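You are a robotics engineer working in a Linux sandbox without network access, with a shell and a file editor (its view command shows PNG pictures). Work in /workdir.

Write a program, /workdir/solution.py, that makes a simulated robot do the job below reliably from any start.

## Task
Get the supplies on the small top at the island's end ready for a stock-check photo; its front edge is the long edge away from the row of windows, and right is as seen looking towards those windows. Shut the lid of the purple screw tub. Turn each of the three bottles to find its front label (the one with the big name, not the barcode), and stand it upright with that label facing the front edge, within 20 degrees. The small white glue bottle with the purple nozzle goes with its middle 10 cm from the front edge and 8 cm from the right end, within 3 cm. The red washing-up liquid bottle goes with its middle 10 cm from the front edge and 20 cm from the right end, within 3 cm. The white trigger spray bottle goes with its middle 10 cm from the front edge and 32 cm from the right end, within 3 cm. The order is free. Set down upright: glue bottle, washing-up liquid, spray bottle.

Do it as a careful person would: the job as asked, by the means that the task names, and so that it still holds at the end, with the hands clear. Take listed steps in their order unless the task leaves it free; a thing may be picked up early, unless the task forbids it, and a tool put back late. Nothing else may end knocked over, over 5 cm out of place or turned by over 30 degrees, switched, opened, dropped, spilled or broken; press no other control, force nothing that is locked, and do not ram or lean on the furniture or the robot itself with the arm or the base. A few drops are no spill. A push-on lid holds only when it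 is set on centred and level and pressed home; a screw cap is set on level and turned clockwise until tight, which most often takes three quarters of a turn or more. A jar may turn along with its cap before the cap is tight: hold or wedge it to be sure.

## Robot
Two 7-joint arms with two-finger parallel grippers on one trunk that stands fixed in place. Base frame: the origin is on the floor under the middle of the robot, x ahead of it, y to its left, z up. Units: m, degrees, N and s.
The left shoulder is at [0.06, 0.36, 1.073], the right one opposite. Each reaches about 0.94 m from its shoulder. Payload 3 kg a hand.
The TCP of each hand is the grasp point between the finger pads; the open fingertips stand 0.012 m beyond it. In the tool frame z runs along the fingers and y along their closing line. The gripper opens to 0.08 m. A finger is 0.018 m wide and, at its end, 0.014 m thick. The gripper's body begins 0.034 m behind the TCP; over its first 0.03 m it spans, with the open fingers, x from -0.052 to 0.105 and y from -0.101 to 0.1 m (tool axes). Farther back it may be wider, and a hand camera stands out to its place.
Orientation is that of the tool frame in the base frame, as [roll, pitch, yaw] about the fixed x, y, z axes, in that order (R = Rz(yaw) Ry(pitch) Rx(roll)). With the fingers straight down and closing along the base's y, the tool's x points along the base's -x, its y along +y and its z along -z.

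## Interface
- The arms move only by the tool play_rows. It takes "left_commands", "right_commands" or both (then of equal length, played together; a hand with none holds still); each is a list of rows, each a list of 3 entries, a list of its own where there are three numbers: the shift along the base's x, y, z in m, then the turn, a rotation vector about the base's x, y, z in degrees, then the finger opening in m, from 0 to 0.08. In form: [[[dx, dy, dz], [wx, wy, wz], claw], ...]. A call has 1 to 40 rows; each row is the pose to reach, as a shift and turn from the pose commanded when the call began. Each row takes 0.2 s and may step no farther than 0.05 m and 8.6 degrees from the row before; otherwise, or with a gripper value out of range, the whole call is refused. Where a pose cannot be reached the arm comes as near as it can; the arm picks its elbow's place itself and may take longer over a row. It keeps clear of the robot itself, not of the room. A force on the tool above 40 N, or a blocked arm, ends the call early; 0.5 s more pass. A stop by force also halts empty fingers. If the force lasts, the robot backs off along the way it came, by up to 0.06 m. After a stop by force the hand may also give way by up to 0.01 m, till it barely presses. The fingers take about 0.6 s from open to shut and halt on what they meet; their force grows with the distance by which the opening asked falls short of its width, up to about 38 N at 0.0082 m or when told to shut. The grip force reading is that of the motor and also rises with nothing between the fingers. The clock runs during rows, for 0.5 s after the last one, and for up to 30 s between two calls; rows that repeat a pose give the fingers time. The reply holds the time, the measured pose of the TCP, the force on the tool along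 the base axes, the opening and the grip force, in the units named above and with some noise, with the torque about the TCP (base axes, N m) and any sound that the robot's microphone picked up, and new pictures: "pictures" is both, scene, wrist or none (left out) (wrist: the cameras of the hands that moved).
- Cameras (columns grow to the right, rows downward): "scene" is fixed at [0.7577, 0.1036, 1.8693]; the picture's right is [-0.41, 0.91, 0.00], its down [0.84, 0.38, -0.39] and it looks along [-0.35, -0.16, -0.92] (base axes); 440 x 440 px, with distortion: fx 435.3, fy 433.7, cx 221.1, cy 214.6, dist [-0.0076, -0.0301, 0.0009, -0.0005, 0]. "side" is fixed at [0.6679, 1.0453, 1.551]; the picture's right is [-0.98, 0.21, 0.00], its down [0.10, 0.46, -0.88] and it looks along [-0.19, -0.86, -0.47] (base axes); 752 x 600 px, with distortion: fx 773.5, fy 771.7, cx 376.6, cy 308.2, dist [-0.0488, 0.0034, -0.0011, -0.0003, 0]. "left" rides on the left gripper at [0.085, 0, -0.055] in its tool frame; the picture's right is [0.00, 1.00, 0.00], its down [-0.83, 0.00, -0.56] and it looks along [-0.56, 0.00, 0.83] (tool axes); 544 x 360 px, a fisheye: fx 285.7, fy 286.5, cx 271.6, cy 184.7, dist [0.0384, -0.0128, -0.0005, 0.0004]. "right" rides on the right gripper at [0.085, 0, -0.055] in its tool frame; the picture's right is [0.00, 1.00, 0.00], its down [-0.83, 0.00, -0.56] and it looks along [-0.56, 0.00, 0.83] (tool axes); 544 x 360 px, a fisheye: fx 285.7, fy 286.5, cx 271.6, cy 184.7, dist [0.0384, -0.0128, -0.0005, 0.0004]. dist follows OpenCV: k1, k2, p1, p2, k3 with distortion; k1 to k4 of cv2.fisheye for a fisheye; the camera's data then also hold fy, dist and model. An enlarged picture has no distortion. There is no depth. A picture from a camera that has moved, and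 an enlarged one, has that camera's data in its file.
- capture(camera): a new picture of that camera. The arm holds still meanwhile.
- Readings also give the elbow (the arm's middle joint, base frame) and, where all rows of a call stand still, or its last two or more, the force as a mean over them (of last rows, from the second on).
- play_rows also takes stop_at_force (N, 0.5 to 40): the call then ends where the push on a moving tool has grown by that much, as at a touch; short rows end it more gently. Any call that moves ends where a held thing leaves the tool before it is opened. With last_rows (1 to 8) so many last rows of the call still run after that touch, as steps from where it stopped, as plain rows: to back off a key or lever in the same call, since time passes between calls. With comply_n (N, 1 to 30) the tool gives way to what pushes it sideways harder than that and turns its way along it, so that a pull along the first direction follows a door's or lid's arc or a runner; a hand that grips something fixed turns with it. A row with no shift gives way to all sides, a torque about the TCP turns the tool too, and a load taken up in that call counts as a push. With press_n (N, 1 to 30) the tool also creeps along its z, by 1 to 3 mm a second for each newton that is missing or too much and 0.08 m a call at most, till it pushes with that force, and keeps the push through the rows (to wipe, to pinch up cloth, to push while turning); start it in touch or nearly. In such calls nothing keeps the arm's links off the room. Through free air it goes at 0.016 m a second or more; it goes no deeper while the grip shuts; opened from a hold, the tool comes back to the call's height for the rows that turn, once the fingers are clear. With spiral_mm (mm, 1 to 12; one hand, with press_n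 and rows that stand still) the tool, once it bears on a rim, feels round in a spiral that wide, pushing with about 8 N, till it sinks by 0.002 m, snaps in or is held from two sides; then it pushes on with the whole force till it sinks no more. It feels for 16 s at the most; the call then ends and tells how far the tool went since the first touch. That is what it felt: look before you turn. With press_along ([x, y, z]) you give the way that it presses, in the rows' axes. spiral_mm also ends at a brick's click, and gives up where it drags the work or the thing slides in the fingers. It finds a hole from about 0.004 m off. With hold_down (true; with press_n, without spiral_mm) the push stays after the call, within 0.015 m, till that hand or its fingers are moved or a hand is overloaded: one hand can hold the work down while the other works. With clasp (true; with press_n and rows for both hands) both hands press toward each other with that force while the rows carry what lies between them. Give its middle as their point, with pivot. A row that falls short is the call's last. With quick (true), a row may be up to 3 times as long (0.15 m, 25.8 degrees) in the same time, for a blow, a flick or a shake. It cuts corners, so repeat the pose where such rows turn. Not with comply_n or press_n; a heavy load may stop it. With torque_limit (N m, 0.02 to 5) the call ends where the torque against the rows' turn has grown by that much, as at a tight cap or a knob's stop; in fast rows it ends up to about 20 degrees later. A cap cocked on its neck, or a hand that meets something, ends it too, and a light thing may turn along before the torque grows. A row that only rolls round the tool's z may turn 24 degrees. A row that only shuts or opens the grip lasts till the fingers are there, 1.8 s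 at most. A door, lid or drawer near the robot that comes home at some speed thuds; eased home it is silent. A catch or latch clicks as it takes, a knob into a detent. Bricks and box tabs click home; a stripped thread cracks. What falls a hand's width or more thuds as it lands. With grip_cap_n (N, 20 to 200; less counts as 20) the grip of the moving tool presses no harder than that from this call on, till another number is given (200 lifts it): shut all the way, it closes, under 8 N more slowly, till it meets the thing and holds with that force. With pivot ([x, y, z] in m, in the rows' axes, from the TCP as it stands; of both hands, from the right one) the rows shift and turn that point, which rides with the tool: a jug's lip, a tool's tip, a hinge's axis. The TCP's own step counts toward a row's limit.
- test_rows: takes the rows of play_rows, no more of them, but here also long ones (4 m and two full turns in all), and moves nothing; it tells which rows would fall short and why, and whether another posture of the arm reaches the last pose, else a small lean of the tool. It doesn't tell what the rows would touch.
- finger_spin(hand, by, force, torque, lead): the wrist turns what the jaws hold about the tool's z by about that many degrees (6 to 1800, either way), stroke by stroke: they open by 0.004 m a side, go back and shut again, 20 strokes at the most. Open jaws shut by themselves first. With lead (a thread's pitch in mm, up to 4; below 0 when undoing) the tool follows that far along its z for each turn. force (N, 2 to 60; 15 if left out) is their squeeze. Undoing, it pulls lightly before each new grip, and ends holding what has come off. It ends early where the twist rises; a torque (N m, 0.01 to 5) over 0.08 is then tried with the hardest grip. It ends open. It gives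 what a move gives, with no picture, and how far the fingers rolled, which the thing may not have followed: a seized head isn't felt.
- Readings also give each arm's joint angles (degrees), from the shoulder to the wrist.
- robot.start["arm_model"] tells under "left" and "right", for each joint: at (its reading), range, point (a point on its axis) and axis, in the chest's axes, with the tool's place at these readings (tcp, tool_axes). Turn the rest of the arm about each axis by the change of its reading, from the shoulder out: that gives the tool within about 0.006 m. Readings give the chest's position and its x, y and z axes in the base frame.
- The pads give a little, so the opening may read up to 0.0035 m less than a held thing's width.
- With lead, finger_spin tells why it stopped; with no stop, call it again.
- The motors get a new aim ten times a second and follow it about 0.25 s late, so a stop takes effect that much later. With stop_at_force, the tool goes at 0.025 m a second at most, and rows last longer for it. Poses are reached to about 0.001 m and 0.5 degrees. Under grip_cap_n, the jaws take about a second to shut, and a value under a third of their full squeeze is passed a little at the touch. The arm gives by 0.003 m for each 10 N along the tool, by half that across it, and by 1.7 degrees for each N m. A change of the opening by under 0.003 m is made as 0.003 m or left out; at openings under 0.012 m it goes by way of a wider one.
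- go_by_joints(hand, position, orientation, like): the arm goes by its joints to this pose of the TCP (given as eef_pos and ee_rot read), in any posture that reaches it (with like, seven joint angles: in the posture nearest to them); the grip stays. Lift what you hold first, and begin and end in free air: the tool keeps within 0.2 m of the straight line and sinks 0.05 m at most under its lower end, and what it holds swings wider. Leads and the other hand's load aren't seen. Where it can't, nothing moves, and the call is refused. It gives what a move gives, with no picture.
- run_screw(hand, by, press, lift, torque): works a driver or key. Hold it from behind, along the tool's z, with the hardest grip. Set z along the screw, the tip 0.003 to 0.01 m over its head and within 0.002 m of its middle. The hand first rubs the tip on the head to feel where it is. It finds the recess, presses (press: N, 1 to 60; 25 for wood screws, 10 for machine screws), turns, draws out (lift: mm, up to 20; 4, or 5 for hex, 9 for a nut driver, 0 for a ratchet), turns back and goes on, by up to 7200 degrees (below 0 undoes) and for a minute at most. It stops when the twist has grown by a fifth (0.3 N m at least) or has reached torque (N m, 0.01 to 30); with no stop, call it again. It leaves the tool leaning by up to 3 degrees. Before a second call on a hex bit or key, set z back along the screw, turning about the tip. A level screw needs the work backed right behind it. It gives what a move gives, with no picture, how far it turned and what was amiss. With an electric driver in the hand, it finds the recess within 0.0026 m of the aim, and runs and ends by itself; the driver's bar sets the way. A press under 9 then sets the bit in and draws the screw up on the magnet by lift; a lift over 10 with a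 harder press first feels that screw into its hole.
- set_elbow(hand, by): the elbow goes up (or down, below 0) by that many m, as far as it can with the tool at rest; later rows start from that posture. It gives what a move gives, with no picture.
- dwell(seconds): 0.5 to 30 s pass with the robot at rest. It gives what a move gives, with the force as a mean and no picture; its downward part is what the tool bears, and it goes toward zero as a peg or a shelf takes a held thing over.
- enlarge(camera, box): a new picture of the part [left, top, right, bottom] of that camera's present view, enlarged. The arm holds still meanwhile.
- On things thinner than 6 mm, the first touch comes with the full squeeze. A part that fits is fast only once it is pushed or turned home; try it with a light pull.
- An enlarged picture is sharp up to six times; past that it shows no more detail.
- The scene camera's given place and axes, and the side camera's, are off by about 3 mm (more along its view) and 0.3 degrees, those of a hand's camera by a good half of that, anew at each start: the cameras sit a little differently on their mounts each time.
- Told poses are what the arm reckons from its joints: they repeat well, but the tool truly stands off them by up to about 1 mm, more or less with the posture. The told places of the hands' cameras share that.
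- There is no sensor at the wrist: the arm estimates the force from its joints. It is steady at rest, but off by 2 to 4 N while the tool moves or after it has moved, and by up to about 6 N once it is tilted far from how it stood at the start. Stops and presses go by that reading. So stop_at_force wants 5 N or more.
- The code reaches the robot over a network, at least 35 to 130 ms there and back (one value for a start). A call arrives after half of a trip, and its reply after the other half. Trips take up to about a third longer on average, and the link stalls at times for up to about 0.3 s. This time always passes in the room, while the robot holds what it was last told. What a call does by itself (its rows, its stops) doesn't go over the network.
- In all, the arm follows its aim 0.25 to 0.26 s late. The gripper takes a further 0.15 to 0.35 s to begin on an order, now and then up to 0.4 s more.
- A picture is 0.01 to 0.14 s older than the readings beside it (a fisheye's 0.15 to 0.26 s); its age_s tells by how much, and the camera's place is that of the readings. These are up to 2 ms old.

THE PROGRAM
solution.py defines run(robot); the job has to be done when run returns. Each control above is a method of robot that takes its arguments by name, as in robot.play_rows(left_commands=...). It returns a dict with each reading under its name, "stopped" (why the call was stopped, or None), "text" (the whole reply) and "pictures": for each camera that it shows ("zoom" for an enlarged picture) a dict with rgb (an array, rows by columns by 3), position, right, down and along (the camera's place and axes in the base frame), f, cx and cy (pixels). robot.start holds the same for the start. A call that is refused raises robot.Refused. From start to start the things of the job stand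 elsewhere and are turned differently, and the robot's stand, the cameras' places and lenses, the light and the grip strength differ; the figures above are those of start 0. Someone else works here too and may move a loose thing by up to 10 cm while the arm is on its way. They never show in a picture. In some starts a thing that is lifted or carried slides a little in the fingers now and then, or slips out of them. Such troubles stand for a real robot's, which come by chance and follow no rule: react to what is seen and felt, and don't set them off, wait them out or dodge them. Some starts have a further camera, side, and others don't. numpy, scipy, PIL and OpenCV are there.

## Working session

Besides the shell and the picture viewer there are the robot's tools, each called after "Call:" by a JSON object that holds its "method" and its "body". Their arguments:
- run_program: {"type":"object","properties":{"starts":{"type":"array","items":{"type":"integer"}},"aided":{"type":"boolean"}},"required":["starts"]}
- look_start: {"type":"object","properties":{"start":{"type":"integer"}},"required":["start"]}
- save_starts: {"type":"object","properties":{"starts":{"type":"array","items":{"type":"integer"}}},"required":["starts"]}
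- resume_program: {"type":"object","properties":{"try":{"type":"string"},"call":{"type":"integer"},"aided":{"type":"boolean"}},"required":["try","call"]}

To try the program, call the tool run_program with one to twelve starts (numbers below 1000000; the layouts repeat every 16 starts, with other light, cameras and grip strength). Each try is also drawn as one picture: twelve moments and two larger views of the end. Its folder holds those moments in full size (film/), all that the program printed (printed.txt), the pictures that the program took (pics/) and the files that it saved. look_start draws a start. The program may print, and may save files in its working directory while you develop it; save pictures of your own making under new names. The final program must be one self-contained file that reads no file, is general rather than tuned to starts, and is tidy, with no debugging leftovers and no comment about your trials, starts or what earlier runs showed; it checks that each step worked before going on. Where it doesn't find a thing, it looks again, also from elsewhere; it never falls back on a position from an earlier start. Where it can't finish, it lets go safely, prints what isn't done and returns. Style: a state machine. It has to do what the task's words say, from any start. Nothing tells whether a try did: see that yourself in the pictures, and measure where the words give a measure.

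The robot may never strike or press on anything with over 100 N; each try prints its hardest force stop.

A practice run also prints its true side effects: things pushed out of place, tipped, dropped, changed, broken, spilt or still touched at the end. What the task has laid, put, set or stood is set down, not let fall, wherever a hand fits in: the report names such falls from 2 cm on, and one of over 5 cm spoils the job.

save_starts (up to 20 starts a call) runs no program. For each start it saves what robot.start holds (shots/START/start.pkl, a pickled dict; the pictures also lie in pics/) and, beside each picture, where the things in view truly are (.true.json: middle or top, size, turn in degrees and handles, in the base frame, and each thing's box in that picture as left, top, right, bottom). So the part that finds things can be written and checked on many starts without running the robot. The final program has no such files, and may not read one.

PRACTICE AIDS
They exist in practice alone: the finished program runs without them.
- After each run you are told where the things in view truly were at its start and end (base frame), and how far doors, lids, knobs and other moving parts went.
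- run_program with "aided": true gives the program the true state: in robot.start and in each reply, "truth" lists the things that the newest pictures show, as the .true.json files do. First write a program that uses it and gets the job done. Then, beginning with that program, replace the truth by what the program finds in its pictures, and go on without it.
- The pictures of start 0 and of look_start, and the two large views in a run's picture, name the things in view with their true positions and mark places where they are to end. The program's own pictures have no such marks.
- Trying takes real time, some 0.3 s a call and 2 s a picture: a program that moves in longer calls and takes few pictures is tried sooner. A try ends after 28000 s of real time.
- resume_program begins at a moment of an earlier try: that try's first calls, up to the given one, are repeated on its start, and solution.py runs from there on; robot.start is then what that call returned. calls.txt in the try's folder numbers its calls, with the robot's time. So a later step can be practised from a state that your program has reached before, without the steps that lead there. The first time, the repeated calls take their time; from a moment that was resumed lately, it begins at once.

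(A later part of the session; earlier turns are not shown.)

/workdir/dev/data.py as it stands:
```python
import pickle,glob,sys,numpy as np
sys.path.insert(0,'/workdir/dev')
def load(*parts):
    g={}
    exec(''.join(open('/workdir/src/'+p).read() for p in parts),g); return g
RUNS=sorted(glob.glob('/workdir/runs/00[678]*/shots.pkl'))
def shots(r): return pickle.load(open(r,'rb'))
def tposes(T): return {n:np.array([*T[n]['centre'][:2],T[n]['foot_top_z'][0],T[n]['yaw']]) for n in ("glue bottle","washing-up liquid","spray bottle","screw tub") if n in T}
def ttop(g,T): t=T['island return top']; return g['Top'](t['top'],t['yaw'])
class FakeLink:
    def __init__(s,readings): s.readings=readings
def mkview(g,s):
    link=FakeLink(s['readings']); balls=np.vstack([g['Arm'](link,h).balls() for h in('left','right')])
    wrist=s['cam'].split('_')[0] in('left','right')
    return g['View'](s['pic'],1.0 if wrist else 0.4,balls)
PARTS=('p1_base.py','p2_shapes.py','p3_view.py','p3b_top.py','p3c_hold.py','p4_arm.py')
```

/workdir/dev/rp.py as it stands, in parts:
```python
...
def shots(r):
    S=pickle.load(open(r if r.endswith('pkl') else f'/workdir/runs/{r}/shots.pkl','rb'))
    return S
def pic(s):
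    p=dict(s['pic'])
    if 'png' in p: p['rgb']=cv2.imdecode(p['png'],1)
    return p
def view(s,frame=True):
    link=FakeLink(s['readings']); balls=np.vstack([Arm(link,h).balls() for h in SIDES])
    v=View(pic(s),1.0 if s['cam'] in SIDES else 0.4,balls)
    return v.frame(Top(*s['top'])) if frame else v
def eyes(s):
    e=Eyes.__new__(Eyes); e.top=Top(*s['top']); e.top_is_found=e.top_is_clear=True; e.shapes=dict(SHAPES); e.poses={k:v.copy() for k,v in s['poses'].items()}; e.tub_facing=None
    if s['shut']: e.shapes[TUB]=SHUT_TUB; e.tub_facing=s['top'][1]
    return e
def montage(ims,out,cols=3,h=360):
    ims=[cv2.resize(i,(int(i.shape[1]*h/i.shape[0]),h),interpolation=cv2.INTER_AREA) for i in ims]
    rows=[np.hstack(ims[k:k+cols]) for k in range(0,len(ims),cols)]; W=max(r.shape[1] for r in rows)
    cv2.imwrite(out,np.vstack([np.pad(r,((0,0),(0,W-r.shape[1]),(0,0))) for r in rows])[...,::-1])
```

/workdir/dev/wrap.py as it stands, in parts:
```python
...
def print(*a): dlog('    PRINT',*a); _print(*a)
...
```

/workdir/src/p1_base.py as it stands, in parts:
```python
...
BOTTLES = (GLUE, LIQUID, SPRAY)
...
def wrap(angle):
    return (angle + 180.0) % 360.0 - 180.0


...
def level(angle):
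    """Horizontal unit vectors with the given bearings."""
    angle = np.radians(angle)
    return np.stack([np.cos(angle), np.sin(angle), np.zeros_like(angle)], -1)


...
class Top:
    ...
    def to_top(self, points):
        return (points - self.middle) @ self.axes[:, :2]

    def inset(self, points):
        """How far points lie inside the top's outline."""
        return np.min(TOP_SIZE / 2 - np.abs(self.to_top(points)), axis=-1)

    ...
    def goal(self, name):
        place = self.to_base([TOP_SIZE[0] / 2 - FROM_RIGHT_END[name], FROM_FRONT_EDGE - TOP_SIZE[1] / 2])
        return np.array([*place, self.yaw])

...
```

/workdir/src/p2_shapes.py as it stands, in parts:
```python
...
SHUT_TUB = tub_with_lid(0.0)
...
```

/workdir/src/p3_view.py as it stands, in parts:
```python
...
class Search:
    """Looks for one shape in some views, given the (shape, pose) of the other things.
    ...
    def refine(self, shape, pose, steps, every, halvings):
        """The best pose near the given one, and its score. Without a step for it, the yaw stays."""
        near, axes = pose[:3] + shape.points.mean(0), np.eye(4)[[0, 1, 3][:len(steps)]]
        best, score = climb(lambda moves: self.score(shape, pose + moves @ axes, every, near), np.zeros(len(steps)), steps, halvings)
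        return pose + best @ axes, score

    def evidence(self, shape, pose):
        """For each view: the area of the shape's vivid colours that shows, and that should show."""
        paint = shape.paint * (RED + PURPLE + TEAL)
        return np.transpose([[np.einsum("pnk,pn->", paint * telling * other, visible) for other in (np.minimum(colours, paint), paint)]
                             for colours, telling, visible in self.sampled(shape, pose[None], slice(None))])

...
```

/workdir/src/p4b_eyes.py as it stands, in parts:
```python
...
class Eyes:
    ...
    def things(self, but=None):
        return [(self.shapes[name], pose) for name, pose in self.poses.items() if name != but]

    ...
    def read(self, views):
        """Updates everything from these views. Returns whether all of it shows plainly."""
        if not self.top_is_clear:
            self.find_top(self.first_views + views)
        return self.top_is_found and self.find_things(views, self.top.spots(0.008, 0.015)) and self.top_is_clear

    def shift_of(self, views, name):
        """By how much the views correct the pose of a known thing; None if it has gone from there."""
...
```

Call:
{"method": "run_program", "body": {"starts": [19,21,22,23,25,26,27,28,29,30,31,40], "aided": true}}

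```text
start 19: the program ran to its end; ended at 234 s after 204 calls; force stops 0; side effects: none; picture: runs/011_start19/film.png
truly, at the start (base frame, m): screw tub lid middle [0.742, 0.161, 0.987], turned to 105.0 degrees (shut 0.0, open 115.0); glue bottle middle [0.484, -0.218, 0.957], turned -61.0 degrees; island return top top [0.59, -0.032, 0.87], turned -135.0 degrees; washing-up liquid middle [0.593, -0.129, 0.982], turned 174.0 degrees; spray bottle middle [0.705, -0.042, 1.005], turned -15.0 degrees; spray bottle trigger middle [0.67, -0.033, 1.095], turned to -0.0 degrees (shut 0.0, open 20.0); screw tub middle [0.701, 0.12, 0.905], turned -135.0 degrees
truly, at the end (base frame, m): screw tub lid middle [0.7, 0.119, 0.942], turned to -0.0 degrees (shut 0.0, open 115.0); glue bottle middle [0.424, -0.145, 0.957], turned -142.0 degrees; island return top top [0.59, -0.032, 0.87], turned -135.0 degrees; washing-up liquid middle [0.51, -0.062, 0.982], turned -130.0 degrees; spray bottle middle [0.599, 0.028, 1.005], turned -135.0 degrees
truly, parts that move: screw tub lid turns from 0 (shut) to 115 (open) degrees: 105 at the start, -0 to 105 on the way, -0 at the end; spray bottle trigger turns from 0 (shut) to 20 (open) degrees: -0 at the start, -0 to -0 on the way, -0 at the end
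The lid is shut and all three bottles are in place.

start 21: the program ran to its end; ended at 330 s after 261 calls; force stops 0; side effects: none; picture: runs/011_start21/film.png
truly, at the start (base frame, m): screw tub lid middle [0.595, 0.167, 0.987], turned to 105.0 degrees (shut 0.0, open 115.0); glue bottle middle [0.377, -0.261, 0.957], turned 61.0 degrees; island return top top [0.484, -0.068, 0.87], turned -135.0 degrees; washing-up liquid middle [0.483, -0.158, 0.982], turned -125.0 degrees; spray bottle middle [0.596, -0.026, 1.005], turned -15.0 degrees; spray bottle trigger middle [0.56, -0.017, 1.095], turned to -0.0 degrees (shut 0.0, open 20.0); screw tub middle [0.554, 0.125, 0.905], turned -135.0 degrees
truly, at the end (base frame, m): screw tub lid middle [0.553, 0.125, 0.942], turned to -0.0 degrees (shut 0.0, open 115.0); glue bottle middle [0.323, -0.179, 0.957], turned -143.0 degrees; island return top top [0.484, -0.068, 0.87], turned -135.0 degrees; washing-up liquid middle [0.404, -0.096, 0.983], turned -138.0 degrees; spray bottle middle [0.494, -0.007, 1.005], turned -135.0 degrees
truly, parts that move: screw tub lid turns from 0 (shut) to 115 (open) degrees: 105 at the start, -0 to 105 on the way, -0 at the end; spray bottle trigger turns from 0 (shut) to 20 (open) degrees: -0 at the start, -0 to -0 on the way, -0 at the end
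The lid is shut and all three bottles are in place.

start 22: the program ran to its end; ended at 334 s after 328 calls; force stops 0; side effects: none; picture: runs/011_start22/film.png
truly, at the start (base frame, m): screw tub lid middle [0.765, 0.143, 0.987], turned to 105.0 degrees (shut 0.0, open 115.0); glue bottle middle [0.586, -0.23, 0.957], turned -48.0 degrees; island return top top [0.59, -0.103, 0.87], turned -135.0 degrees; washing-up liquid middle [0.67, -0.155, 0.982], turned -27.0 degrees; spray bottle middle [0.76, -0.063, 1.005], turned -15.0 degrees; spray bottle trigger middle [0.724, -0.054, 1.095], turned to -0.0 degrees (shut 0.0, open 20.0); screw tub middle [0.723, 0.101, 0.905], turned -135.0 degrees
truly, at the end (base frame, m): screw tub lid middle [0.723, 0.1, 0.942], turned to -0.0 degrees (shut 0.0, open 115.0); glue bottle middle [0.425, -0.218, 0.958], turned -131.0 degrees; island return top top [0.59, -0.103, 0.87], turned -135.0 degrees; washing-up liquid middle [0.509, -0.133, 0.983], turned -139.0 degrees; spray bottle middle [0.595, -0.049, 1.005], turned -135.0 degrees
truly, parts that move: screw tub lid turns from 0 (shut) to 115 (open) degrees: 105 at the start, -0 to 105 on the way, -0 at the end; spray bottle trigger turns from 0 (shut) to 20 (open) degrees: -0 at the start, -0 to -0 on the way, -0 at the end
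The glue bottle does not sit in the fingers as it did.
The lid is shut and all three bottles are in place.

start 23: the program ran to its end; ended at 466 s after 432 calls; force stops 0; side effects: none; picture: runs/011_start23/film.png
truly, at the start (base frame, m): screw tub lid middle [0.703, 0.201, 0.987], turned to 105.0 degrees (shut 0.0, open 115.0); glue bottle middle [0.443, -0.238, 0.957], turned 53.0 degrees; island return top top [0.59, -0.032, 0.87], turned -135.0 degrees; washing-up liquid middle [0.557, -0.142, 0.982], turned 60.0 degrees; spray bottle middle [0.704, -0.004, 1.005], turned -15.0 degrees; spray bottle trigger middle [0.669, 0.005, 1.095], turned to -0.0 degrees (shut 0.0, open 20.0); screw tub middle [0.661, 0.159, 0.905], turned -135.0 degrees
truly, at the end (base frame, m): screw tub lid middle [0.661, 0.158, 0.942], turned to -0.0 degrees (shut 0.0, open 115.0); glue bottle middle [0.427, -0.149, 0.957], turned -135.0 degrees; island return top top [0.59, -0.032, 0.87], turned -135.0 degrees; washing-up liquid middle [0.512, -0.063, 0.983], turned -134.0 degrees; spray bottle middle [0.598, 0.025, 1.005], turned -134.0 degrees
truly, parts that move: screw tub lid turns from 0 (shut) to 115 (open) degrees: 105 at the start, -0 to 105 on the way, -0 at the end; spray bottle trigger turns from 0 (shut) to 20 (open) degrees: -0 at the start, -0 to -0 on the way, -0 at the end
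The glue bottle does not sit in the fingers as it did.
The glue bottle does not sit in the fingers as it did.
The glue bottle does not sit in the fingers as it did.
The washing-up liquid does not sit in the fingers as it did.
The lid is shut and all three bottles are in place.

start 25: the program ran to its end; ended at 240 s after 216 calls; force stops 1, the hardest at 40 N; side effects: none; picture: runs/011_start25/film.png
truly, at the start (base frame, m): screw tub lid middle [0.39, 0.598, 0.987], turned to 105.0 degrees (shut 0.0, open 115.0); glue bottle middle [0.509, 0.06, 0.957], turned 159.0 degrees; island return top top [0.44, 0.294, 0.87], turned -90.0 degrees; washing-up liquid middle [0.517, 0.263, 0.982], turned -94.0 degrees; spray bottle middle [0.508, 0.428, 1.005], turned 30.0 degrees; spray bottle trigger middle [0.476, 0.409, 1.095], turned to -0.0 degrees (shut 0.0, open 20.0); screw tub middle [0.39, 0.539, 0.905], turned -90.0 degrees
truly, at the end (base frame, m): screw tub lid middle [0.39, 0.538, 0.942], turned to -0.0 degrees (shut 0.0, open 115.0); glue bottle middle [0.401, 0.093, 0.958], turned -93.0 degrees; island return top top [0.44, 0.294, 0.87], turned -90.0 degrees; washing-up liquid middle [0.402, 0.218, 0.983], turned -93.0 degrees; spray bottle middle [0.404, 0.34, 1.005], turned -90.0 degrees; spray bottle trigger middle [0.403, 0.377, 1.095], turned to -0.0 degrees (shut 0.0, open 20.0); screw tub middle [0.39, 0.538, 0.905], turned -90.0 degrees
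truly, parts that move: screw tub lid turns from 0 (shut) to 115 (open) degrees: 105 at the start, -0 to 105 on the way, -0 at the end; spray bottle trigger turns from 0 (shut) to 20 (open) degrees: -0 at the start, -0 to -0 on the way, -0 at the end
The lid is shut and all three bottles are in place.

start 26: the program ran to its end; ended at 250 s after 224 calls; force stops 0; side effects: none; picture: runs/011_start26/film.png
truly, at the start (base frame, m): screw tub lid middle [0.731, 0.18, 0.987], turned to 105.0 degrees (shut 0.0, open 115.0); glue bottle middle [0.438, -0.281, 0.957], turned -157.0 degrees; island return top top [0.554, -0.068, 0.87], turned -135.0 degrees; washing-up liquid middle [0.576, -0.153, 0.982], turned 108.0 degrees; spray bottle middle [0.712, -0.028, 1.005], turned -15.0 degrees; spray bottle trigger middle [0.677, -0.019, 1.095], turned to -0.0 degrees (shut 0.0, open 20.0); screw tub middle [0.689, 0.138, 0.905], turned -135.0 degrees
truly, at the end (base frame, m): screw tub lid middle [0.689, 0.137, 0.942], turned to -0.0 degrees (shut 0.0, open 115.0); glue bottle middle [0.389, -0.181, 0.958], turned -131.0 degrees; island return top top [0.554, -0.068, 0.87], turned -135.0 degrees; washing-up liquid middle [0.475, -0.1, 0.983], turned -134.0 degrees; spray bottle middle [0.561, -0.009, 1.005], turned -135.0 degrees
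truly, parts that move: screw tub lid turns from 0 (shut) to 115 (open) degrees: 105 at the start, -0 to 105 on the way, -0 at the end; spray bottle trigger turns from 0 (shut) to 20 (open) degrees: -0 at the start, -0 to -0 on the way, -0 at the end
The lid is shut and all three bottles are in place.

start 27: the program ran to its end; ended at 248 s after 199 calls; force stops 0; side effects: none; picture: runs/011_start27/film.png
truly, at the start (base frame, m): screw tub lid middle [0.594, 0.168, 0.987], turned to 105.0 degrees (shut 0.0, open 115.0); glue bottle middle [0.344, -0.267, 0.957], turned -137.0 degrees; island return top top [0.484, -0.068, 0.87], turned -135.0 degrees; washing-up liquid middle [0.437, -0.153, 0.982], turned -63.0 degrees; spray bottle middle [0.603, -0.021, 1.005], turned -15.0 degrees; spray bottle trigger middle [0.567, -0.011, 1.095], turned to -0.0 degrees (shut 0.0, open 20.0); screw tub middle [0.552, 0.127, 0.905], turned -135.0 degrees
truly, at the end (base frame, m): screw tub lid middle [0.552, 0.126, 0.942], turned to -0.0 degrees (shut 0.0, open 115.0); glue bottle middle [0.322, -0.188, 0.958], turned -133.0 degrees; island return top top [0.484, -0.068, 0.87], turned -135.0 degrees; washing-up liquid middle [0.403, -0.107, 0.983], turned -135.0 degrees; spray bottle middle [0.492, -0.018, 1.005], turned -135.0 degrees
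truly, parts that move: screw tub lid turns from 0 (shut) to 115 (open) degrees: 105 at the start, -0 to 105 on the way, -0 at the end; spray bottle trigger turns from 0 (shut) to 20 (open) degrees: -0 at the start, -0 to -0 on the way, -0 at the end
The lid is shut and all three bottles are in place.

start 28: the program ran to its end; ended at 246 s after 239 calls; force stops 0; side effects: none; picture: runs/011_start28/film.png
truly, at the start (base frame, m): screw tub lid middle [0.757, 0.205, 0.987], turned to 105.0 degrees (shut 0.0, open 115.0); glue bottle middle [0.461, -0.256, 0.957], turned -47.0 degrees; island return top top [0.59, -0.032, 0.87], turned -135.0 degrees; washing-up liquid middle [0.539, -0.172, 0.982], turned -5.0 degrees; spray bottle middle [0.715, -0.015, 1.005], turned -15.0 degrees; spray bottle trigger middle [0.679, -0.005, 1.095], turned to -0.0 degrees (shut 0.0, open 20.0); screw tub middle [0.715, 0.163, 0.905], turned -135.0 degrees
truly, at the end (base frame, m): screw tub lid middle [0.715, 0.163, 0.942], turned to -0.0 degrees (shut 0.0, open 115.0); glue bottle middle [0.43, -0.141, 0.957], turned -140.0 degrees; island return top top [0.59, -0.032, 0.87], turned -135.0 degrees; washing-up liquid middle [0.512, -0.054, 0.983], turned -132.0 degrees; spray bottle middle [0.6, 0.027, 1.005], turned -135.0 degrees
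truly, parts that move: screw tub lid turns from 0 (shut) to 115 (open) degrees: 105 at the start, -0 to 105 on the way, -0 at the end; spray bottle trigger turns from 0 (shut) to 20 (open) degrees: -0 at the start, -0 to -0 on the way, -0 at the end
The lid is shut and all three bottles are in place.

start 29: the program ran to its end; ended at 232 s after 229 calls; force stops 0; side effects: none; picture: runs/011_start29/film.png
truly, at the start (base frame, m): screw tub lid middle [0.744, 0.192, 0.987], turned to 105.0 degrees (shut 0.0, open 115.0); glue bottle middle [0.503, -0.248, 0.957], turned -29.0 degrees; island return top top [0.59, -0.032, 0.87], turned -135.0 degrees; washing-up liquid middle [0.652, -0.056, 0.982], turned -88.0 degrees; spray bottle middle [0.759, 0.002, 1.005], turned -15.0 degrees; spray bottle trigger middle [0.724, 0.011, 1.095], turned to -0.0 degrees (shut 0.0, open 20.0); screw tub middle [0.702, 0.151, 0.905], turned -135.0 degrees
truly, at the end (base frame, m): screw tub lid middle [0.702, 0.15, 0.942], turned to -0.0 degrees (shut 0.0, open 115.0); glue bottle middle [0.42, -0.153, 0.957], turned -137.0 degrees; island return top top [0.59, -0.032, 0.87], turned -135.0 degrees; washing-up liquid middle [0.508, -0.068, 0.982], turned -144.0 degrees; spray bottle middle [0.593, 0.019, 1.005], turned -136.0 degrees
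truly, parts that move: screw tub lid turns from 0 (shut) to 115 (open) degrees: 105 at the start, -0 to 105 on the way, -0 at the end; spray bottle trigger turns from 0 (shut) to 20 (open) degrees: -0 at the start, -0 to -0 on the way, -0 at the end
The lid is shut and all three bottles are in place.

start 30: the program ran to its end; ended at 256 s after 259 calls; force stops 0; side effects: none; picture: runs/011_start30/film.png
truly, at the start (base frame, m): screw tub lid middle [0.7, 0.148, 0.987], turned to 105.0 degrees (shut 0.0, open 115.0); glue bottle middle [0.458, -0.272, 0.957], turned -60.0 degrees; island return top top [0.519, -0.103, 0.87], turned -135.0 degrees; washing-up liquid middle [0.595, -0.169, 0.982], turned 85.0 degrees; spray bottle middle [0.676, -0.038, 1.005], turned -15.0 degrees; spray bottle trigger middle [0.641, -0.028, 1.095], turned to -0.0 degrees (shut 0.0, open 20.0); screw tub middle [0.658, 0.107, 0.905], turned -135.0 degrees
truly, at the end (base frame, m): screw tub lid middle [0.658, 0.106, 0.942], turned to -0.0 degrees (shut 0.0, open 115.0); glue bottle middle [0.355, -0.219, 0.957], turned -132.0 degrees; island return top top [0.519, -0.103, 0.87], turned -135.0 degrees; washing-up liquid middle [0.438, -0.127, 0.983], turned -136.0 degrees; spray bottle middle [0.526, -0.042, 1.005], turned -135.0 degrees
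truly, parts that move: screw tub lid turns from 0 (shut) to 115 (open) degrees: 105 at the start, -0 to 105 on the way, -0 at the end; spray bottle trigger turns from 0 (shut) to 20 (open) degrees: -0 at the start, -0 to -0 on the way, -0 at the end
The glue bottle does not sit in the fingers as it did.
The lid is shut and all three bottles are in place.

start 31: the program ran to its end; ended at 323 s after 330 calls; force stops 1, the hardest at 40 N; side effects: none; picture: runs/011_start31/film.png
truly, at the start (base frame, m): screw tub lid middle [0.768, 0.146, 0.987], turned to 105.0 degrees (shut 0.0, open 115.0); glue bottle middle [0.52, -0.239, 0.957], turned -48.0 degrees; island return top top [0.59, -0.103, 0.87], turned -135.0 degrees; washing-up liquid middle [0.677, -0.109, 0.982], turned 147.0 degrees; spray bottle middle [0.81, 0.015, 1.005], turned -15.0 degrees; spray bottle trigger middle [0.775, 0.025, 1.095], turned to -0.0 degrees (shut 0.0, open 20.0); screw tub middle [0.726, 0.104, 0.905], turned -135.0 degrees
truly, at the end (base frame, m): screw tub lid middle [0.727, 0.103, 0.942], turned to -0.0 degrees (shut 0.0, open 115.0); glue bottle middle [0.429, -0.213, 0.957], turned -142.0 degrees; island return top top [0.59, -0.103, 0.87], turned -135.0 degrees; washing-up liquid middle [0.514, -0.13, 0.982], turned -143.0 degrees; spray bottle middle [0.602, -0.044, 1.005], turned -136.0 degrees
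truly, parts that move: screw tub lid turns from 0 (shut) to 115 (open) degrees: 105 at the start, -0 to 105 on the way, -0 at the end; spray bottle trigger turns from 0 (shut) to 20 (open) degrees: -0 at the start, -0 to -0 on the way, -0 at the end
The glue bottle does not sit in the fingers as it did.
The washing-up liquid does not sit in the fingers as it did.
The screw tub is not where it was.
The lid is shut and all three bottles are in place.

start 40: the program ran to its end; ended at 304 s after 286 calls; force stops 0; side effects: none; picture: runs/011_start40/film.png
truly, at the start (base frame, m): screw tub lid middle [0.664, 0.183, 0.987], turned to 105.0 degrees (shut 0.0, open 115.0); glue bottle middle [0.458, -0.198, 0.957], turned -144.0 degrees; island return top top [0.484, -0.068, 0.87], turned -135.0 degrees; washing-up liquid middle [0.56, -0.068, 0.982], turned 157.0 degrees; spray bottle middle [0.683, 0.026, 1.005], turned -15.0 degrees; spray bottle trigger middle [0.647, 0.035, 1.095], turned to -0.0 degrees (shut 0.0, open 20.0); screw tub middle [0.622, 0.142, 0.905], turned -135.0 degrees
truly, at the end (base frame, m): screw tub lid middle [0.622, 0.14, 0.942], turned to -0.0 degrees (shut 0.0, open 115.0); glue bottle middle [0.324, -0.177, 0.957], turned -140.0 degrees; island return top top [0.484, -0.068, 0.87], turned -135.0 degrees; washing-up liquid middle [0.409, -0.095, 0.982], turned -132.0 degrees; spray bottle middle [0.5, -0.005, 1.005], turned -135.0 degrees
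truly, parts that move: screw tub lid turns from 0 (shut) to 115 (open) degrees: 105 at the start, -0 to 105 on the way, -0 at the end; spray bottle trigger turns from 0 (shut) to 20 (open) degrees: -0 at the start, -0 to -0 on the way, -0 at the end
The glue bottle does not sit in the fingers as it did.
The glue bottle is not where it was.
The lid is shut and all three bottles are in place.
```

```bash
cd /workdir && cat > dev/stat.py <<'EOF'
from rp import *
import re
for d in sorted(glob.glob(f'/workdir/runs/{sys.argv[1]}*')):
    S=shots(d+'/shots.pkl'); T=S[-1]['truth']; top=ttop(g,T); P=tposes(T); L=open(d+'/log.txt').read(); o=d.split('/')[-1]
    for n in BOTTLES:
        e=top.to_top(P[n][:3])-top.to_top(top.goal(n)[:3]); o+=f" {n[:4]} {np.hypot(*e)*1000:2.0f}/{np.hypot(*(e-[.0075,-.0075]))*1000:2.0f}mm {wrap(P[n][3]-top.yaw):3.0f}d"
    H=np.array([float(x) for x in re.findall(r'score ([\d.-]+)',L)]); sh=[int(x) for x in re.findall(r'SHIFT \w+ +(\d+)',L)]
    print(o,'| top',re.findall(r'TOP.*(\[\d+mm.*?\])',L)[-1],'reads',L.count('READ'),'bad',len(re.findall(r'READ \d+ False',L)),'plans',L.count('PLAN ('),'Hmin',H.min(),'shift',max(sh),'tilt',max([float(x) for x in re.findall(r'(?:bottle|liquid) \[.*tilt ([\d.]+)',L)]),re.findall(r'real (\d+)',L))
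EOF
dev/py dev/stat.py 011; grep -B8 -A14 "not where" runs/011_start40/log.txt | cut -c1-200;  grep -B8 -A3 "not where" runs/011_start31/log.txt | cut -c1-200
```

```text
011_start19 glue  1/10mm  -7d wash  2/11mm   5d spra  5/15mm   0d | top [1mm 0.2d] reads 5 bad 0 plans 4 Hmin 1.12 shift 7 tilt 1.0 ['496']
011_start21 glue  4/15mm  -8d wash  0/11mm  -3d spra  7/17mm   0d | top [2mm 0.2d] reads 7 bad 1 plans 5 Hmin 0.96 shift 9 tilt 1.0 ['707']
011_start22 glue  2/11mm   4d wash  2/10mm  -4d spra  3/11mm   0d | top [2mm 0.1d] reads 6 bad 0 plans 5 Hmin 1.05 shift 9 tilt 1.0 ['763']
011_start23 glue  5/13mm   0d wash  4/13mm   1d spra  3/14mm   1d | top [3mm 0.5d] reads 8 bad 1 plans 6 Hmin 0.91 shift 8 tilt 3.0 ['969']
011_start25 glue  5/ 6mm  -3d wash  1/10mm  -3d spra  3/13mm   0d | top [2mm 0.0d] reads 5 bad 0 plans 4 Hmin 1.02 shift 7 tilt 1.0 ['508']
011_start26 glue  0/11mm   4d wash  4/13mm   1d spra  3/13mm   0d | top [3mm 0.2d] reads 5 bad 0 plans 4 Hmin 1.23 shift 9 tilt 1.0 ['581']
011_start27 glue  8/15mm   2d wash 11/15mm   0d spra  8/16mm   0d | top [8mm 0.5d] reads 5 bad 0 plans 4 Hmin 1.02 shift 6 tilt 1.0 ['538']
011_start28 glue  6/16mm  -5d wash  6/14mm   3d spra  6/16mm   0d | top [9mm 0.0d] reads 5 bad 0 plans 4 Hmin 1.11 shift 8 tilt 1.0 ['550']
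011_start29 glue 10/10mm  -2d wash  8/12mm  -9d spra  6/11mm  -1d | top [8mm -0.6d] reads 5 bad 0 plans 4 Hmin 0.95 shift 11 tilt 1.0 ['521']
011_start30 glue  3/12mm   3d wash  4/11mm  -1d spra  5/14mm   0d | top [1mm 0.0d] reads 5 bad 0 plans 4 Hmin 0.99 shift 7 tilt 2.0 ['566']
011_start31 glue  5/15mm  -7d wash  4/15mm  -8d spra  8/18mm  -1d | top [5mm -0.4d] reads 6 bad 0 plans 5 Hmin 0.86 shift 12 tilt 5.0 ['720']
011_start40 glue  6/16mm  -5d wash  5/16mm   3d spra 13/23mm   0d | top [6mm -0.1d] reads 6 bad 0 plans 5 Hmin 0.48 shift 10 tilt 14.0 ['665']
        TRUTH glue bottle [0.394, -0.15, 0.958] yaw 108.0 tilt 3 
        TRUTH glue bottle [0.395, -0.151, 0.958] yaw 113.0 tilt 0 
    HOLD slide 2 lean [ 4. -9.] score 0.48
    PRINT The glue bottle does not sit in the fingers as it did.
    HOLD slide 22 lean [ 34. -22.] score 0.48
 49   57.9 regrip     l n3 [0.4053, -0.1912, 1.0288] [-180, 0, 40] F [-0.5, -0.6, 2.0] op 0.0802 0.1 q [43, 20, 17, 98, -6, 62, -78]  
        TRUTH glue bottle [0.397, -0.15, 0.958] yaw 113.0 tilt 2 
    SHIFT glue  GONE [42mm 108d] *
    PRINT The glue bottle is not where it was.
 54   61.0 withdraw   l n8 [0.405, -0.1908, 1.1036] [180, 0, 40] F [-1.0, 0.4, 0.8] op 0.0802 0.0 q [42, 18, 18, 91, -5, 72, -78]  
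        TRUTH glue bottle [0.394, -0.151, 0.957] yaw 113.0 tilt 0 
 55   62.8 rise       l n6 [0.4055, -0.1903, 1.1995] [180, 0, 40] F [-1.7, 0.3, 0.0] op 0.0802 0.0 q [43, 18, 19, 76, -5, 86, -79]  
 56   67.4 rise       l n20 [0.4334, 0.4699, 1.3183] [180, 30, 96] F [-2.0, -0.9, -1.9] op 0.0802 0.1 q [11, -27, -31, 108, 16, 101, -98]  
 58   70.8 survey     l n13 [0.3306, 0.0937, 1.3345] [-180, 13, 135] F [-0.1, -1.0, 0.3] op 0.0802 0.1 q [2, -42, 24, 116, 21, 90, -20]  
 60   74.2 survey     l n13 [0.4336, 0.471, 1.3174] [180, 30, 96] F [-0.8, -0.8, -1.2] op 0.0802 0.0 q [13, -28, -32, 108, 15, 100, -97]  
    READ 5 True washi [2mm 3d] m5.16 spray [4mm 4d] m6.52 screw [4mm 1d] minf glue  [1mm 4d] m5.39 open 6s
    PLAN ('glue bottle', 'left', np.float64(0.0242), [[0.395, -0.151, 1.016, -198.0, 0.0], [0.324, -0.179, 1.016, -90.125, 0.0]]) None 1s
 66   86.1 approach   l n19 [0.3943, -0.1518, 1.2003] [-180, 0, -18] F [0.1, -0.6, -0.3] op 0.0802 0.0 q [49, 9, 8, 88, -2, 83, -140]  
    SHIFT glue  1 [1mm 4d] *
    SHIFT washi 4 [6mm 3d] 
    SHIFT spray 8 [9mm 4d] 
    SHIFT screw 6 [6mm 1d] 
 71   89.2 approach   l n6 [0.3957, -0.1504, 1.0912] [180, 0, -18] F [-0.5, 0.9, 1.1] op 0.0802 0.1 q [48, 10, 9, 102, -2, 68, -140]  
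    SHIFT washi 2 [3mm 2d] 
    SHIFT screw 4 [3mm 0d] 
    SHIFT glue  5 [3mm 5d] 
263  250.4 carry      l n5 [0.6796, -0.025, 1.1351] [-180, 27, 163] F [-0.5, -0.3, -6.4] op 0.0241 31.1 q [63, 20, -35, 95, 7, 42, 12]  
        TRUTH spray bottle [0.676, -0.024, 1.017] yaw -17.0 tilt 0 
    HOLD slide 0 lean [0. 0.] score 1.25
    SHIFT washi 1 [2mm 2d] 
    SHIFT screw GONE [3mm 0d] 
    PRINT The screw tub is not where it was.
    HOLD slide 0 lean [0. 0.] score 1.25
269  253.5 set_down   l n8 [0.6791, -0.0253, 1.1228] [180, 27, 163] F [0.6, -0.2, 0.4] op 0.0241 31.6 q [63, 21, -35, 96, 7, 40, 12]  
        TRUTH spray bottle [0.675, -0.024, 1.005] yaw -17.0 tilt 0 
```

```bash
cd /workdir && grep -B32 -m1 "does not sit" runs/011_start40/log.txt | grep -v SHIFT | cut -c1-250; grep -m1 PLAN runs/011_start40/log.txt; cat > /tmp/a.py <<'EOF'
from rp import *
S=[s for s in shots('011_start40') if s['cam']=='left' and 26<=s['call']<=52]
print([(s['call'],s['tag']) for s in S]); montage([pic(s)['rgb'][:,92:452] for s in S][-6:],'/workdir/view/a.png',6,260)
EOF
dev/py /tmp/a.py
```

```text
 19   37.8 approach   l n6 [0.4601, -0.1995, 1.0911] [-180, 0, 38] F [-0.3, -0.7, 1.1] op 0.0802 0.1 q [42, 26, 15, 81, -7, 74, -84]  
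 24   40.1 approach   l n2 [0.4583, -0.1992, 1.0661] [-180, 0, 38] F [-0.2, -0.7, 0.3] op 0.0802 0.0 q [42, 26, 16, 84, -7, 71, -84]  
 25   43.1 grip       l n10 [0.4589, -0.1998, 1.0158] [180, 0, 38] F [-0.4, -0.7, 0.4] op 0.0802 0.0 q [42, 28, 15, 89, -8, 64, -83]  
 30   45.5 grip       l n2 [0.4588, -0.1993, 1.0159] [-180, 0, 37] F [-0.3, 0.1, 1.0] op 0.0802 0.2 q [42, 28, 16, 89, -8, 65, -84]  
 31   47.3 grip       l n3 [0.4588, -0.1994, 1.0159] [-180, 0, 37] F [-0.3, 0.0, 0.8] op 0.0281 30.0 q [42, 28, 16, 89, -8, 64, -84]  
        TRUTH glue bottle [0.459, -0.199, 0.958] yaw -144.0 tilt 0 
 33   49.1 carry      l n5 [0.4587, -0.1988, 1.0281] [-180, 0, 38] F [-0.6, -0.5, -3.5] op 0.0281 30.0 q [42, 27, 16, 88, -8, 66, -84]  
        TRUTH glue bottle [0.458, -0.198, 0.97] yaw -143.0 tilt 1 
    HOLD slide 0 lean [0. 0.] score 1.33
 38   52.0 carry      l n5 [0.4317, -0.1947, 1.028] [-180, -1, 39] F [-0.2, 0.3, -3.4] op 0.0281 30.1 q [43, 24, 16, 93, -8, 64, -80]  
        TRUTH glue bottle [0.432, -0.194, 0.97] yaw -142.0 tilt 1 
    HOLD slide 0 lean [0. 0.] score 1.29
 43   54.7 carry      l n5 [0.4053, -0.1911, 1.0287] [180, 0, 40] F [-0.8, -0.2, 1.6] op 0.0 24.0 q [43, 20, 17, 98, -6, 62, -78]  stopped in row 5 (left hand): the held thing left the tool; the commanded pose is now the measured one
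        TRUTH glue bottle [0.416, -0.137, 0.96] yaw 98.0 tilt 14 
        TRUTH glue bottle [0.406, -0.158, 0.96] yaw 98.0 tilt 7 
        TRUTH glue bottle [0.394, -0.15, 0.958] yaw 108.0 tilt 3 
        TRUTH glue bottle [0.395, -0.151, 0.958] yaw 113.0 tilt 0 
    HOLD slide 2 lean [ 4. -9.] score 0.48
    PRINT The glue bottle does not sit in the fingers as it did.
    PLAN ('glue bottle', 'left', np.float64(0.0221), [[0.46, -0.199, 1.016, -142.5, 0.0], [0.324, -0.179, 1.016, -135.125, 0.0]]) None 1s
[(26, 'grip'), (32, 'grip'), (34, 'carry'), (39, 'carry'), (44, 'carry'), (48, 'regrip'), (50, 'regrip')]
```

View /workdir/view/a.png

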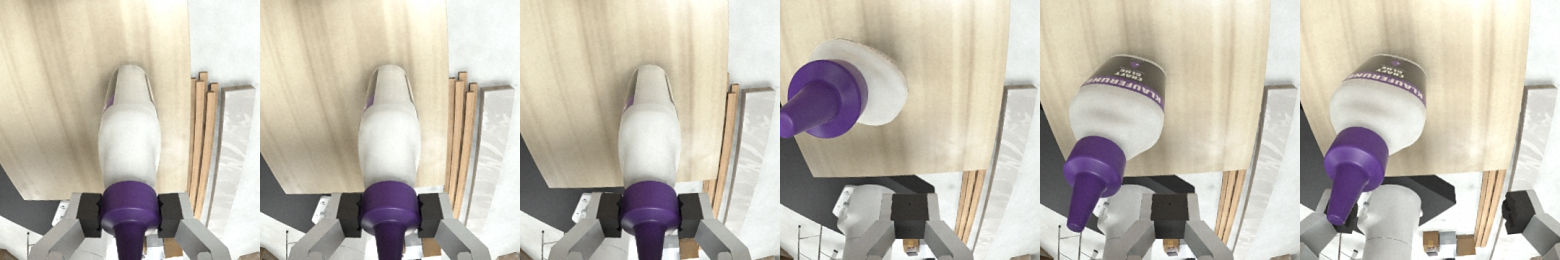

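```bash
cd /workdir && for r in 011_start22 011_start23 011_start30 011_start31; do echo $r; grep -v SHIFT runs/$r/log.txt | grep -B4 "does not sit" | grep -v PRINT | cut -c1-170; done; grep -h "TRUTH glue" runs/00[678]*/log.txt | awk '{print $(NF)}' | sort -n | uniq -c | tail -5; grep -h -B3 "INHAND glue bottle slide 0.0[0-9][5-9]\|INHAND glue bottle slide 0.0[1-9]" runs/00[678]*/log.txt | grep carry | cut -c1-150
```

```text
011_start22
    HOLD slide 0 lean [0. 0.] score 1.42
 38   61.9 carry      r n6 [0.5588, -0.2288, 1.0289] [180, 0, -153] F [2.3, -0.5, 1.3] op 0.0281 31.9 q [23, -3, -8, 128, 0, 54, -12]  
        TRUTH glue bottle [0.561, -0.228, 0.958] yaw -59.0 tilt 0 
    HOLD slide 13 lean [0. 0.] score 1.16
011_start23
 39   86.0 grip       r n3 [0.4452, -0.239, 1.0161] [-180, 0, 163] F [-0.7, -0.7, -0.4] op 0.0289 42.9 q [0, -22, 18, 149, 8, 52, 28]  
 41   87.6 carry      r n3 [0.4457, -0.2394, 1.0284] [180, 0, 163] F [-0.8, 0.8, -1.9] op 0.0283 42.5 q [0, -23, 17, 148, 8, 54, 27]  
        TRUTH glue bottle [0.445, -0.239, 0.958] yaw 53.0 tilt 0 
    HOLD slide 11 lean [ 0. -1.] score 1.12
--
 58   97.4 grip       r n2 [0.4457, -0.24, 1.0161] [-180, 0, 163] F [0.4, -0.6, -1.5] op 0.0801 0.1 q [0, -22, 17, 149, 8, 52, 28]  
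 59   99.4 grip       r n3 [0.4457, -0.2401, 1.0162] [-180, 0, 163] F [0.4, -0.2, -1.5] op 0.0289 42.7 q [0, -22, 17, 149, 8, 52, 28]  
 61  100.9 carry      r n3 [0.4461, -0.2395, 1.029] [-180, 0, 163] F [0.3, -0.9, 0.6] op 0.0281 43.4 q [0, -23, 17, 148, 8, 54, 28]  
    HOLD slide 14 lean [0. 0.] score 1.14
--
    HOLD slide 0 lean [0. 0.] score 1.30
 96  122.2 carry      r n5 [0.4301, -0.2148, 1.0286] [-180, 0, 163] F [0.3, -1.3, -1.4] op 0.0283 43.0 q [2, -24, 19, 149, 9, 54, 31]  
        TRUTH glue bottle [0.431, -0.218, 0.958] yaw 51.0 tilt 3 
    HOLD slide 10 lean [ 3. -8.] score 1.04
--
    HOLD slide 0 lean [0. 0.] score 1.07
286  318.2 carry      r n10 [0.5219, -0.0837, 1.0864] [-180, 0, -100] F [1.5, -1.3, 2.0] op 0.0294 43.3 q [-3, -3, 33, 119, 1, 63, -50]  
        TRUTH washing-up liquid [0.524, -0.088, 0.983] yaw 175.0 tilt 2 
    HOLD slide 14 lean [ 7. -1.] score 0.91
011_start30
    HOLD slide 0 lean [0. 0.] score 1.29
 43   50.1 carry      r n7 [0.4041, -0.2432, 1.0289] [-180, 0, 173] F [1.4, -2.5, 2.8] op 0.0285 19.7 q [11, -30, 8, 155, 5, 55, 22]  
        TRUTH glue bottle [0.41, -0.245, 0.958] yaw -95.0 tilt 2 
    HOLD slide 8 lean [ 4. -2.] score 0.99
011_start31
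    HOLD slide 0 lean [0. 0.] score 1.45
 38   48.3 carry      r n7 [0.499, -0.2339, 1.0282] [-180, 0, -154] F [2.1, -0.8, 4.3] op 0.0284 30.6 q [10, -13, 6, 140, 2, 53, -11]  
        TRUTH glue bottle [0.5, -0.234, 0.958] yaw -70.0 tilt 1 
    HOLD slide 10 lean [ 3. -1.] score 1.19
--
    HOLD slide 0 lean [0. 0.] score 1.22
147  133.8 carry      r n6 [0.5143, -0.1305, 1.0851] [180, 0, -150] F [3.7, -0.5, 2.0] op 0.0296 31.5 q [25, -7, 2, 125, 0, 62, -3]  
        TRUTH washing-up liquid [0.522, -0.124, 0.983] yaw -143.0 tilt 2 
    HOLD slide 7 lean [20. 10.] score 0.86
     99 0
     18 1
      1 4
```

```bash
cd /workdir
cat > dev/t_shift.py <<'EOF'
from rp import *
def groups(S):
    out=[]
    for s in S:
        if s['tag'] in('survey',): continue
        if out and out[-1][-1]['call']==s['call']-1 and s['cam'] not in [x['cam'] for x in out[-1]]: out[-1].append(s)
        else: out.append([s])
    return [G for G in out if len(G)>=3]
def job(r):
    rng=np.random.default_rng(1); out=[]
    for G in groups(shots(r))[::2]:
        V=[view(s) for s in G]; V[0].trust*=2; e=eyes(G[0]); P=tposes(G[-1]['truth'])
        for n in list(e.poses):
            tg=n==G[0]['plan'][0]
            if tg and G[0]['tag']=='carry' or np.linalg.norm(e.poses[n][:2]-P[n][:2])>0.012: continue
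            p0=e.poses[n].copy()
            for d in (0,rng.choice([.03,.05,.09])):
                for _ in range(30):
                    p=p0+[*(d*level(rng.uniform(0,360))),0]
                    if d==0 or e.top.inset(p[:3])>0.02 and all(np.linalg.norm(p[:2]-q[:2])>.08 for k,q in e.poses.items() if k!=n): break
                else: continue
                e.poses[n]=p; se=Search(V,e.things(but=n)); f,_=se.refine(e.shapes[n],p,(0.004,0.004),2,3); sh,ins=se.evidence(e.shapes[n],f)
                out.append((r.split('/')[-2],G[0]['call'],n[:4]+('S' if e.shapes[n] is SHUT_TUB else ''),tg,d,e.shift_of(V,n) is None,sh.sum()/(ins.sum()+1e-9),ins.sum()*1e4,np.linalg.norm(f-p)*1000,np.linalg.norm((f-P[n])[:2])*1000,sh*1e4,ins*1e4))
            e.poses[n]=p0
    return out
if __name__=='__main__':
    from multiprocessing import Pool
    R=sum(Pool(2).map(job,sorted(sum([glob.glob(f'/workdir/runs/{a}*/shots.pkl') for a in sys.argv[1:]],[]))),[]); pickle.dump(R,open('/tmp/shift.pkl','wb'))
    for n in sorted({r[2] for r in R}):
        for d in (0,.03,.05,.09):
            A=np.array([r[5:10] for r in R if r[2]==n and r[4]==d],float)
            print(n,d,len(A),'alarms',int(A[:,0].sum()),'ratio',np.percentile(A[:,1],[0,5,50,95,100]).round(2),'sight',np.percentile(A[:,2],[0,5]).round(0),'moved',np.percentile(A[:,3],[0,50,100]).round(0),'err',np.percentile(A[:,4],[50,95,100]).round(0))
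EOF
time dev/py dev/t_shift.py 011
```

```text
glue 0 164 alarms 0 ratio [0.48 0.63 0.82 0.92 0.94] sight [11. 18.] moved [0. 2. 7.] err [ 2.  4. 10.]
glue 0.03 47 alarms 47 ratio [0.57 0.62 0.81 0.92 0.93] sight [17. 19.] moved [28. 30. 34.] err [3. 4. 5.]
glue 0.05 58 alarms 58 ratio [0.   0.   0.79 0.91 0.94] sight [ 4. 17.] moved [13. 49. 64.] err [ 2. 75. 92.]
glue 0.09 59 alarms 58 ratio [0.   0.   0.01 0.54 0.57] sight [ 8. 11.] moved [ 5. 60. 81.] err [ 83. 147. 166.]
scre 0 114 alarms 0 ratio [0.5  0.59 0.73 0.86 0.87] sight [35. 55.] moved [0. 2. 9.] err [ 2.  8. 11.]
scre 0.03 36 alarms 36 ratio [0.51 0.59 0.73 0.86 0.87] sight [35. 49.] moved [25. 30. 37.] err [ 2. 10. 11.]
scre 0.05 30 alarms 30 ratio [0.55 0.58 0.71 0.85 0.87] sight [36. 55.] moved [47. 50. 59.] err [3. 8. 9.]
scre 0.09 48 alarms 48 ratio [0.   0.01 0.51 0.74 0.76] sight [22. 37.] moved [34. 62. 83.] err [ 32. 139. 152.]
screS 0 91 alarms 1 ratio [0.16 0.52 0.74 0.9  0.95] sight [ 0. 10.] moved [ 0.  3. 11.] err [ 3.  6. 14.]
screS 0.03 24 alarms 24 ratio [0.16 0.47 0.72 0.89 0.95] sight [ 6. 22.] moved [26. 30. 37.] err [3. 5. 6.]
screS 0.05 31 alarms 31 ratio [0.5  0.56 0.75 0.84 0.86] sight [ 6. 15.] moved [44. 50. 56.] err [3. 7. 9.]
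screS 0.09 36 alarms 36 ratio [0.   0.   0.42 0.69 0.78] sight [ 0. 13.] moved [34. 69. 85.] err [ 31. 150. 176.]
spra 0 165 alarms 0 ratio [0.54 0.64 0.73 0.82 0.86] sight [17. 23.] moved [0. 2. 9.] err [ 3.  7. 10.]
spra 0.03 42 alarms 41 ratio [0.46 0.64 0.73 0.83 0.86] sight [18. 20.] moved [12. 30. 36.] err [ 3.  7. 23.]
spra 0.05 52 alarms 52 ratio [0.53 0.67 0.73 0.83 0.86] sight [18. 24.] moved [42. 49. 52.] err [ 3.  7. 10.]
spra 0.09 71 alarms 71 ratio [0.   0.   0.29 0.57 0.68] sight [10. 16.] moved [ 4. 60. 81.] err [ 34. 128. 162.]
wash 0 169 alarms 0 ratio [0.52 0.77 0.85 0.9  0.93] sight [ 22. 121.] moved [ 0.  2. 10.] err [2. 5. 9.]
wash 0.03 42 alarms 42 ratio [0.53 0.77 0.87 0.9  0.92] sight [ 26. 110.] moved [26. 30. 39.] err [ 2.  7. 10.]
wash 0.05 66 alarms 66 ratio [0.74 0.78 0.84 0.9  0.93] sight [105. 125.] moved [43. 50. 53.] err [ 2.  4. 12.]
wash 0.09 61 alarms 60 ratio [0.   0.   0.47 0.77 0.77] sight [30. 70.] moved [ 6. 61. 81.] err [ 35. 135. 159.]
real	5m13.434s
user	8m54.530s
sys	0m2.451s
```

```bash
cd /workdir && cat > /tmp/a.py <<'EOF'
import pickle,numpy as np
np.set_printoptions(precision=1,suppress=True)
for r in pickle.load(open('/tmp/shift.pkl','rb')):
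    if (r[4]==0)==r[5] or (r[4]==0 and r[6]<0.5): print(*r[:6],*np.round(r[6:10],2),r[10],r[11])
EOF
dev/py /tmp/a.py; grep -h READ runs/011*/log.txt | python -c "
import sys,re,numpy as np
D={}
for l in sys.stdin:
    for n,p,y,m in re.findall(r'(\w+) +\[(\d+)mm (-?\d+)d\] m(\S+)',l): D.setdefault((n,float(m)<1),[]).append((int(p),int(y)))
for k,v in sorted(D.items()):
    v=np.array(v); print(k,len(v),'pos',np.percentile(v[:,0],[50,90,100]),'yaw',np.percentile(abs(v[:,1]),[50,90,100]),v[:,1].mean().round(1))
"; grep -h -A1 "READ.*False" runs/011*/log.txt | grep READ | cut -c1-160
```

```text
011_start19 159 spra True 0.03 False 0.46 77.98 11.67 23.49 [ 1.5  0.  14.2 20.3] [ 7.6  0.1 34.4 35.9]
011_start21 200 glue False 0.09 False 0.29 21.36 18.97 82.83 [0.  0.  0.  6.1] [ 0.   0.  10.3 11. ]
011_start26 85 glue False 0 False 0.49 19.14 1.41 3.47 [0.  0.  9.2 0. ] [ 0.1  8.2 10.7  0.2]
011_start27 182 screS False 0 False 0.47 43.73 3.91 4.04 [ 0.6  1.   6.6 12.3] [ 2.4  4.3 16.8 20.1]
011_start28 59 wash False 0.09 False 0.31 211.79 19.5 86.53 [ 0.   0.  29.3 36.5] [11.2 41.  78.9 80.8]
011_start31 133 glue False 0 False 0.48 28.72 1.12 3.88 [0.  0.  6.8 6.9] [ 0.   9.  10.8  8.9]
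011_start31 264 screS False 0 True 0.16 5.81 3.61 4.59 [0.9 0.  0.  0. ] [1.6 4.2 0.  0. ]
011_start40 249 screS False 0 False 0.49 0.04 10.0 13.56 [0. 0. 0. 0.] [0. 0. 0. 0.]
('glue', False) 20 pos [2. 5. 5.] yaw [3. 7. 8.] 2.0
('glue', True) 48 pos [2. 4. 5.] yaw [ 2.  6. 10.] 1.5
('screw', False) 32 pos [2. 4. 5.] yaw [2. 4. 5.] -1.2
('screw', True) 36 pos [2. 4. 6.] yaw [1.5 2.5 4. ] -0.8
('spray', False) 53 pos [4. 5. 6.] yaw [2. 4. 5.] -0.4
('spray', True) 15 pos [2.  3.6 5. ] yaw [2. 2. 3.] -0.5
('washi', False) 31 pos [2. 4. 6.] yaw [2. 6. 6.] 0.6
('washi', True) 37 pos [2. 3. 3.] yaw [2. 4. 4.] 1.1
    READ 5 False washi [1mm 3d] m3.28 spray [4mm 1d] m6.04 screw [1mm -2d] minf glue  [2mm -3d] m8.36 open 18s
    READ 5 False washi [2mm 0d] m8.24 spray [5mm -2d] m5.88 screw [3mm 2d] minf glue  [2mm 5d] m8.37 open 18s
```

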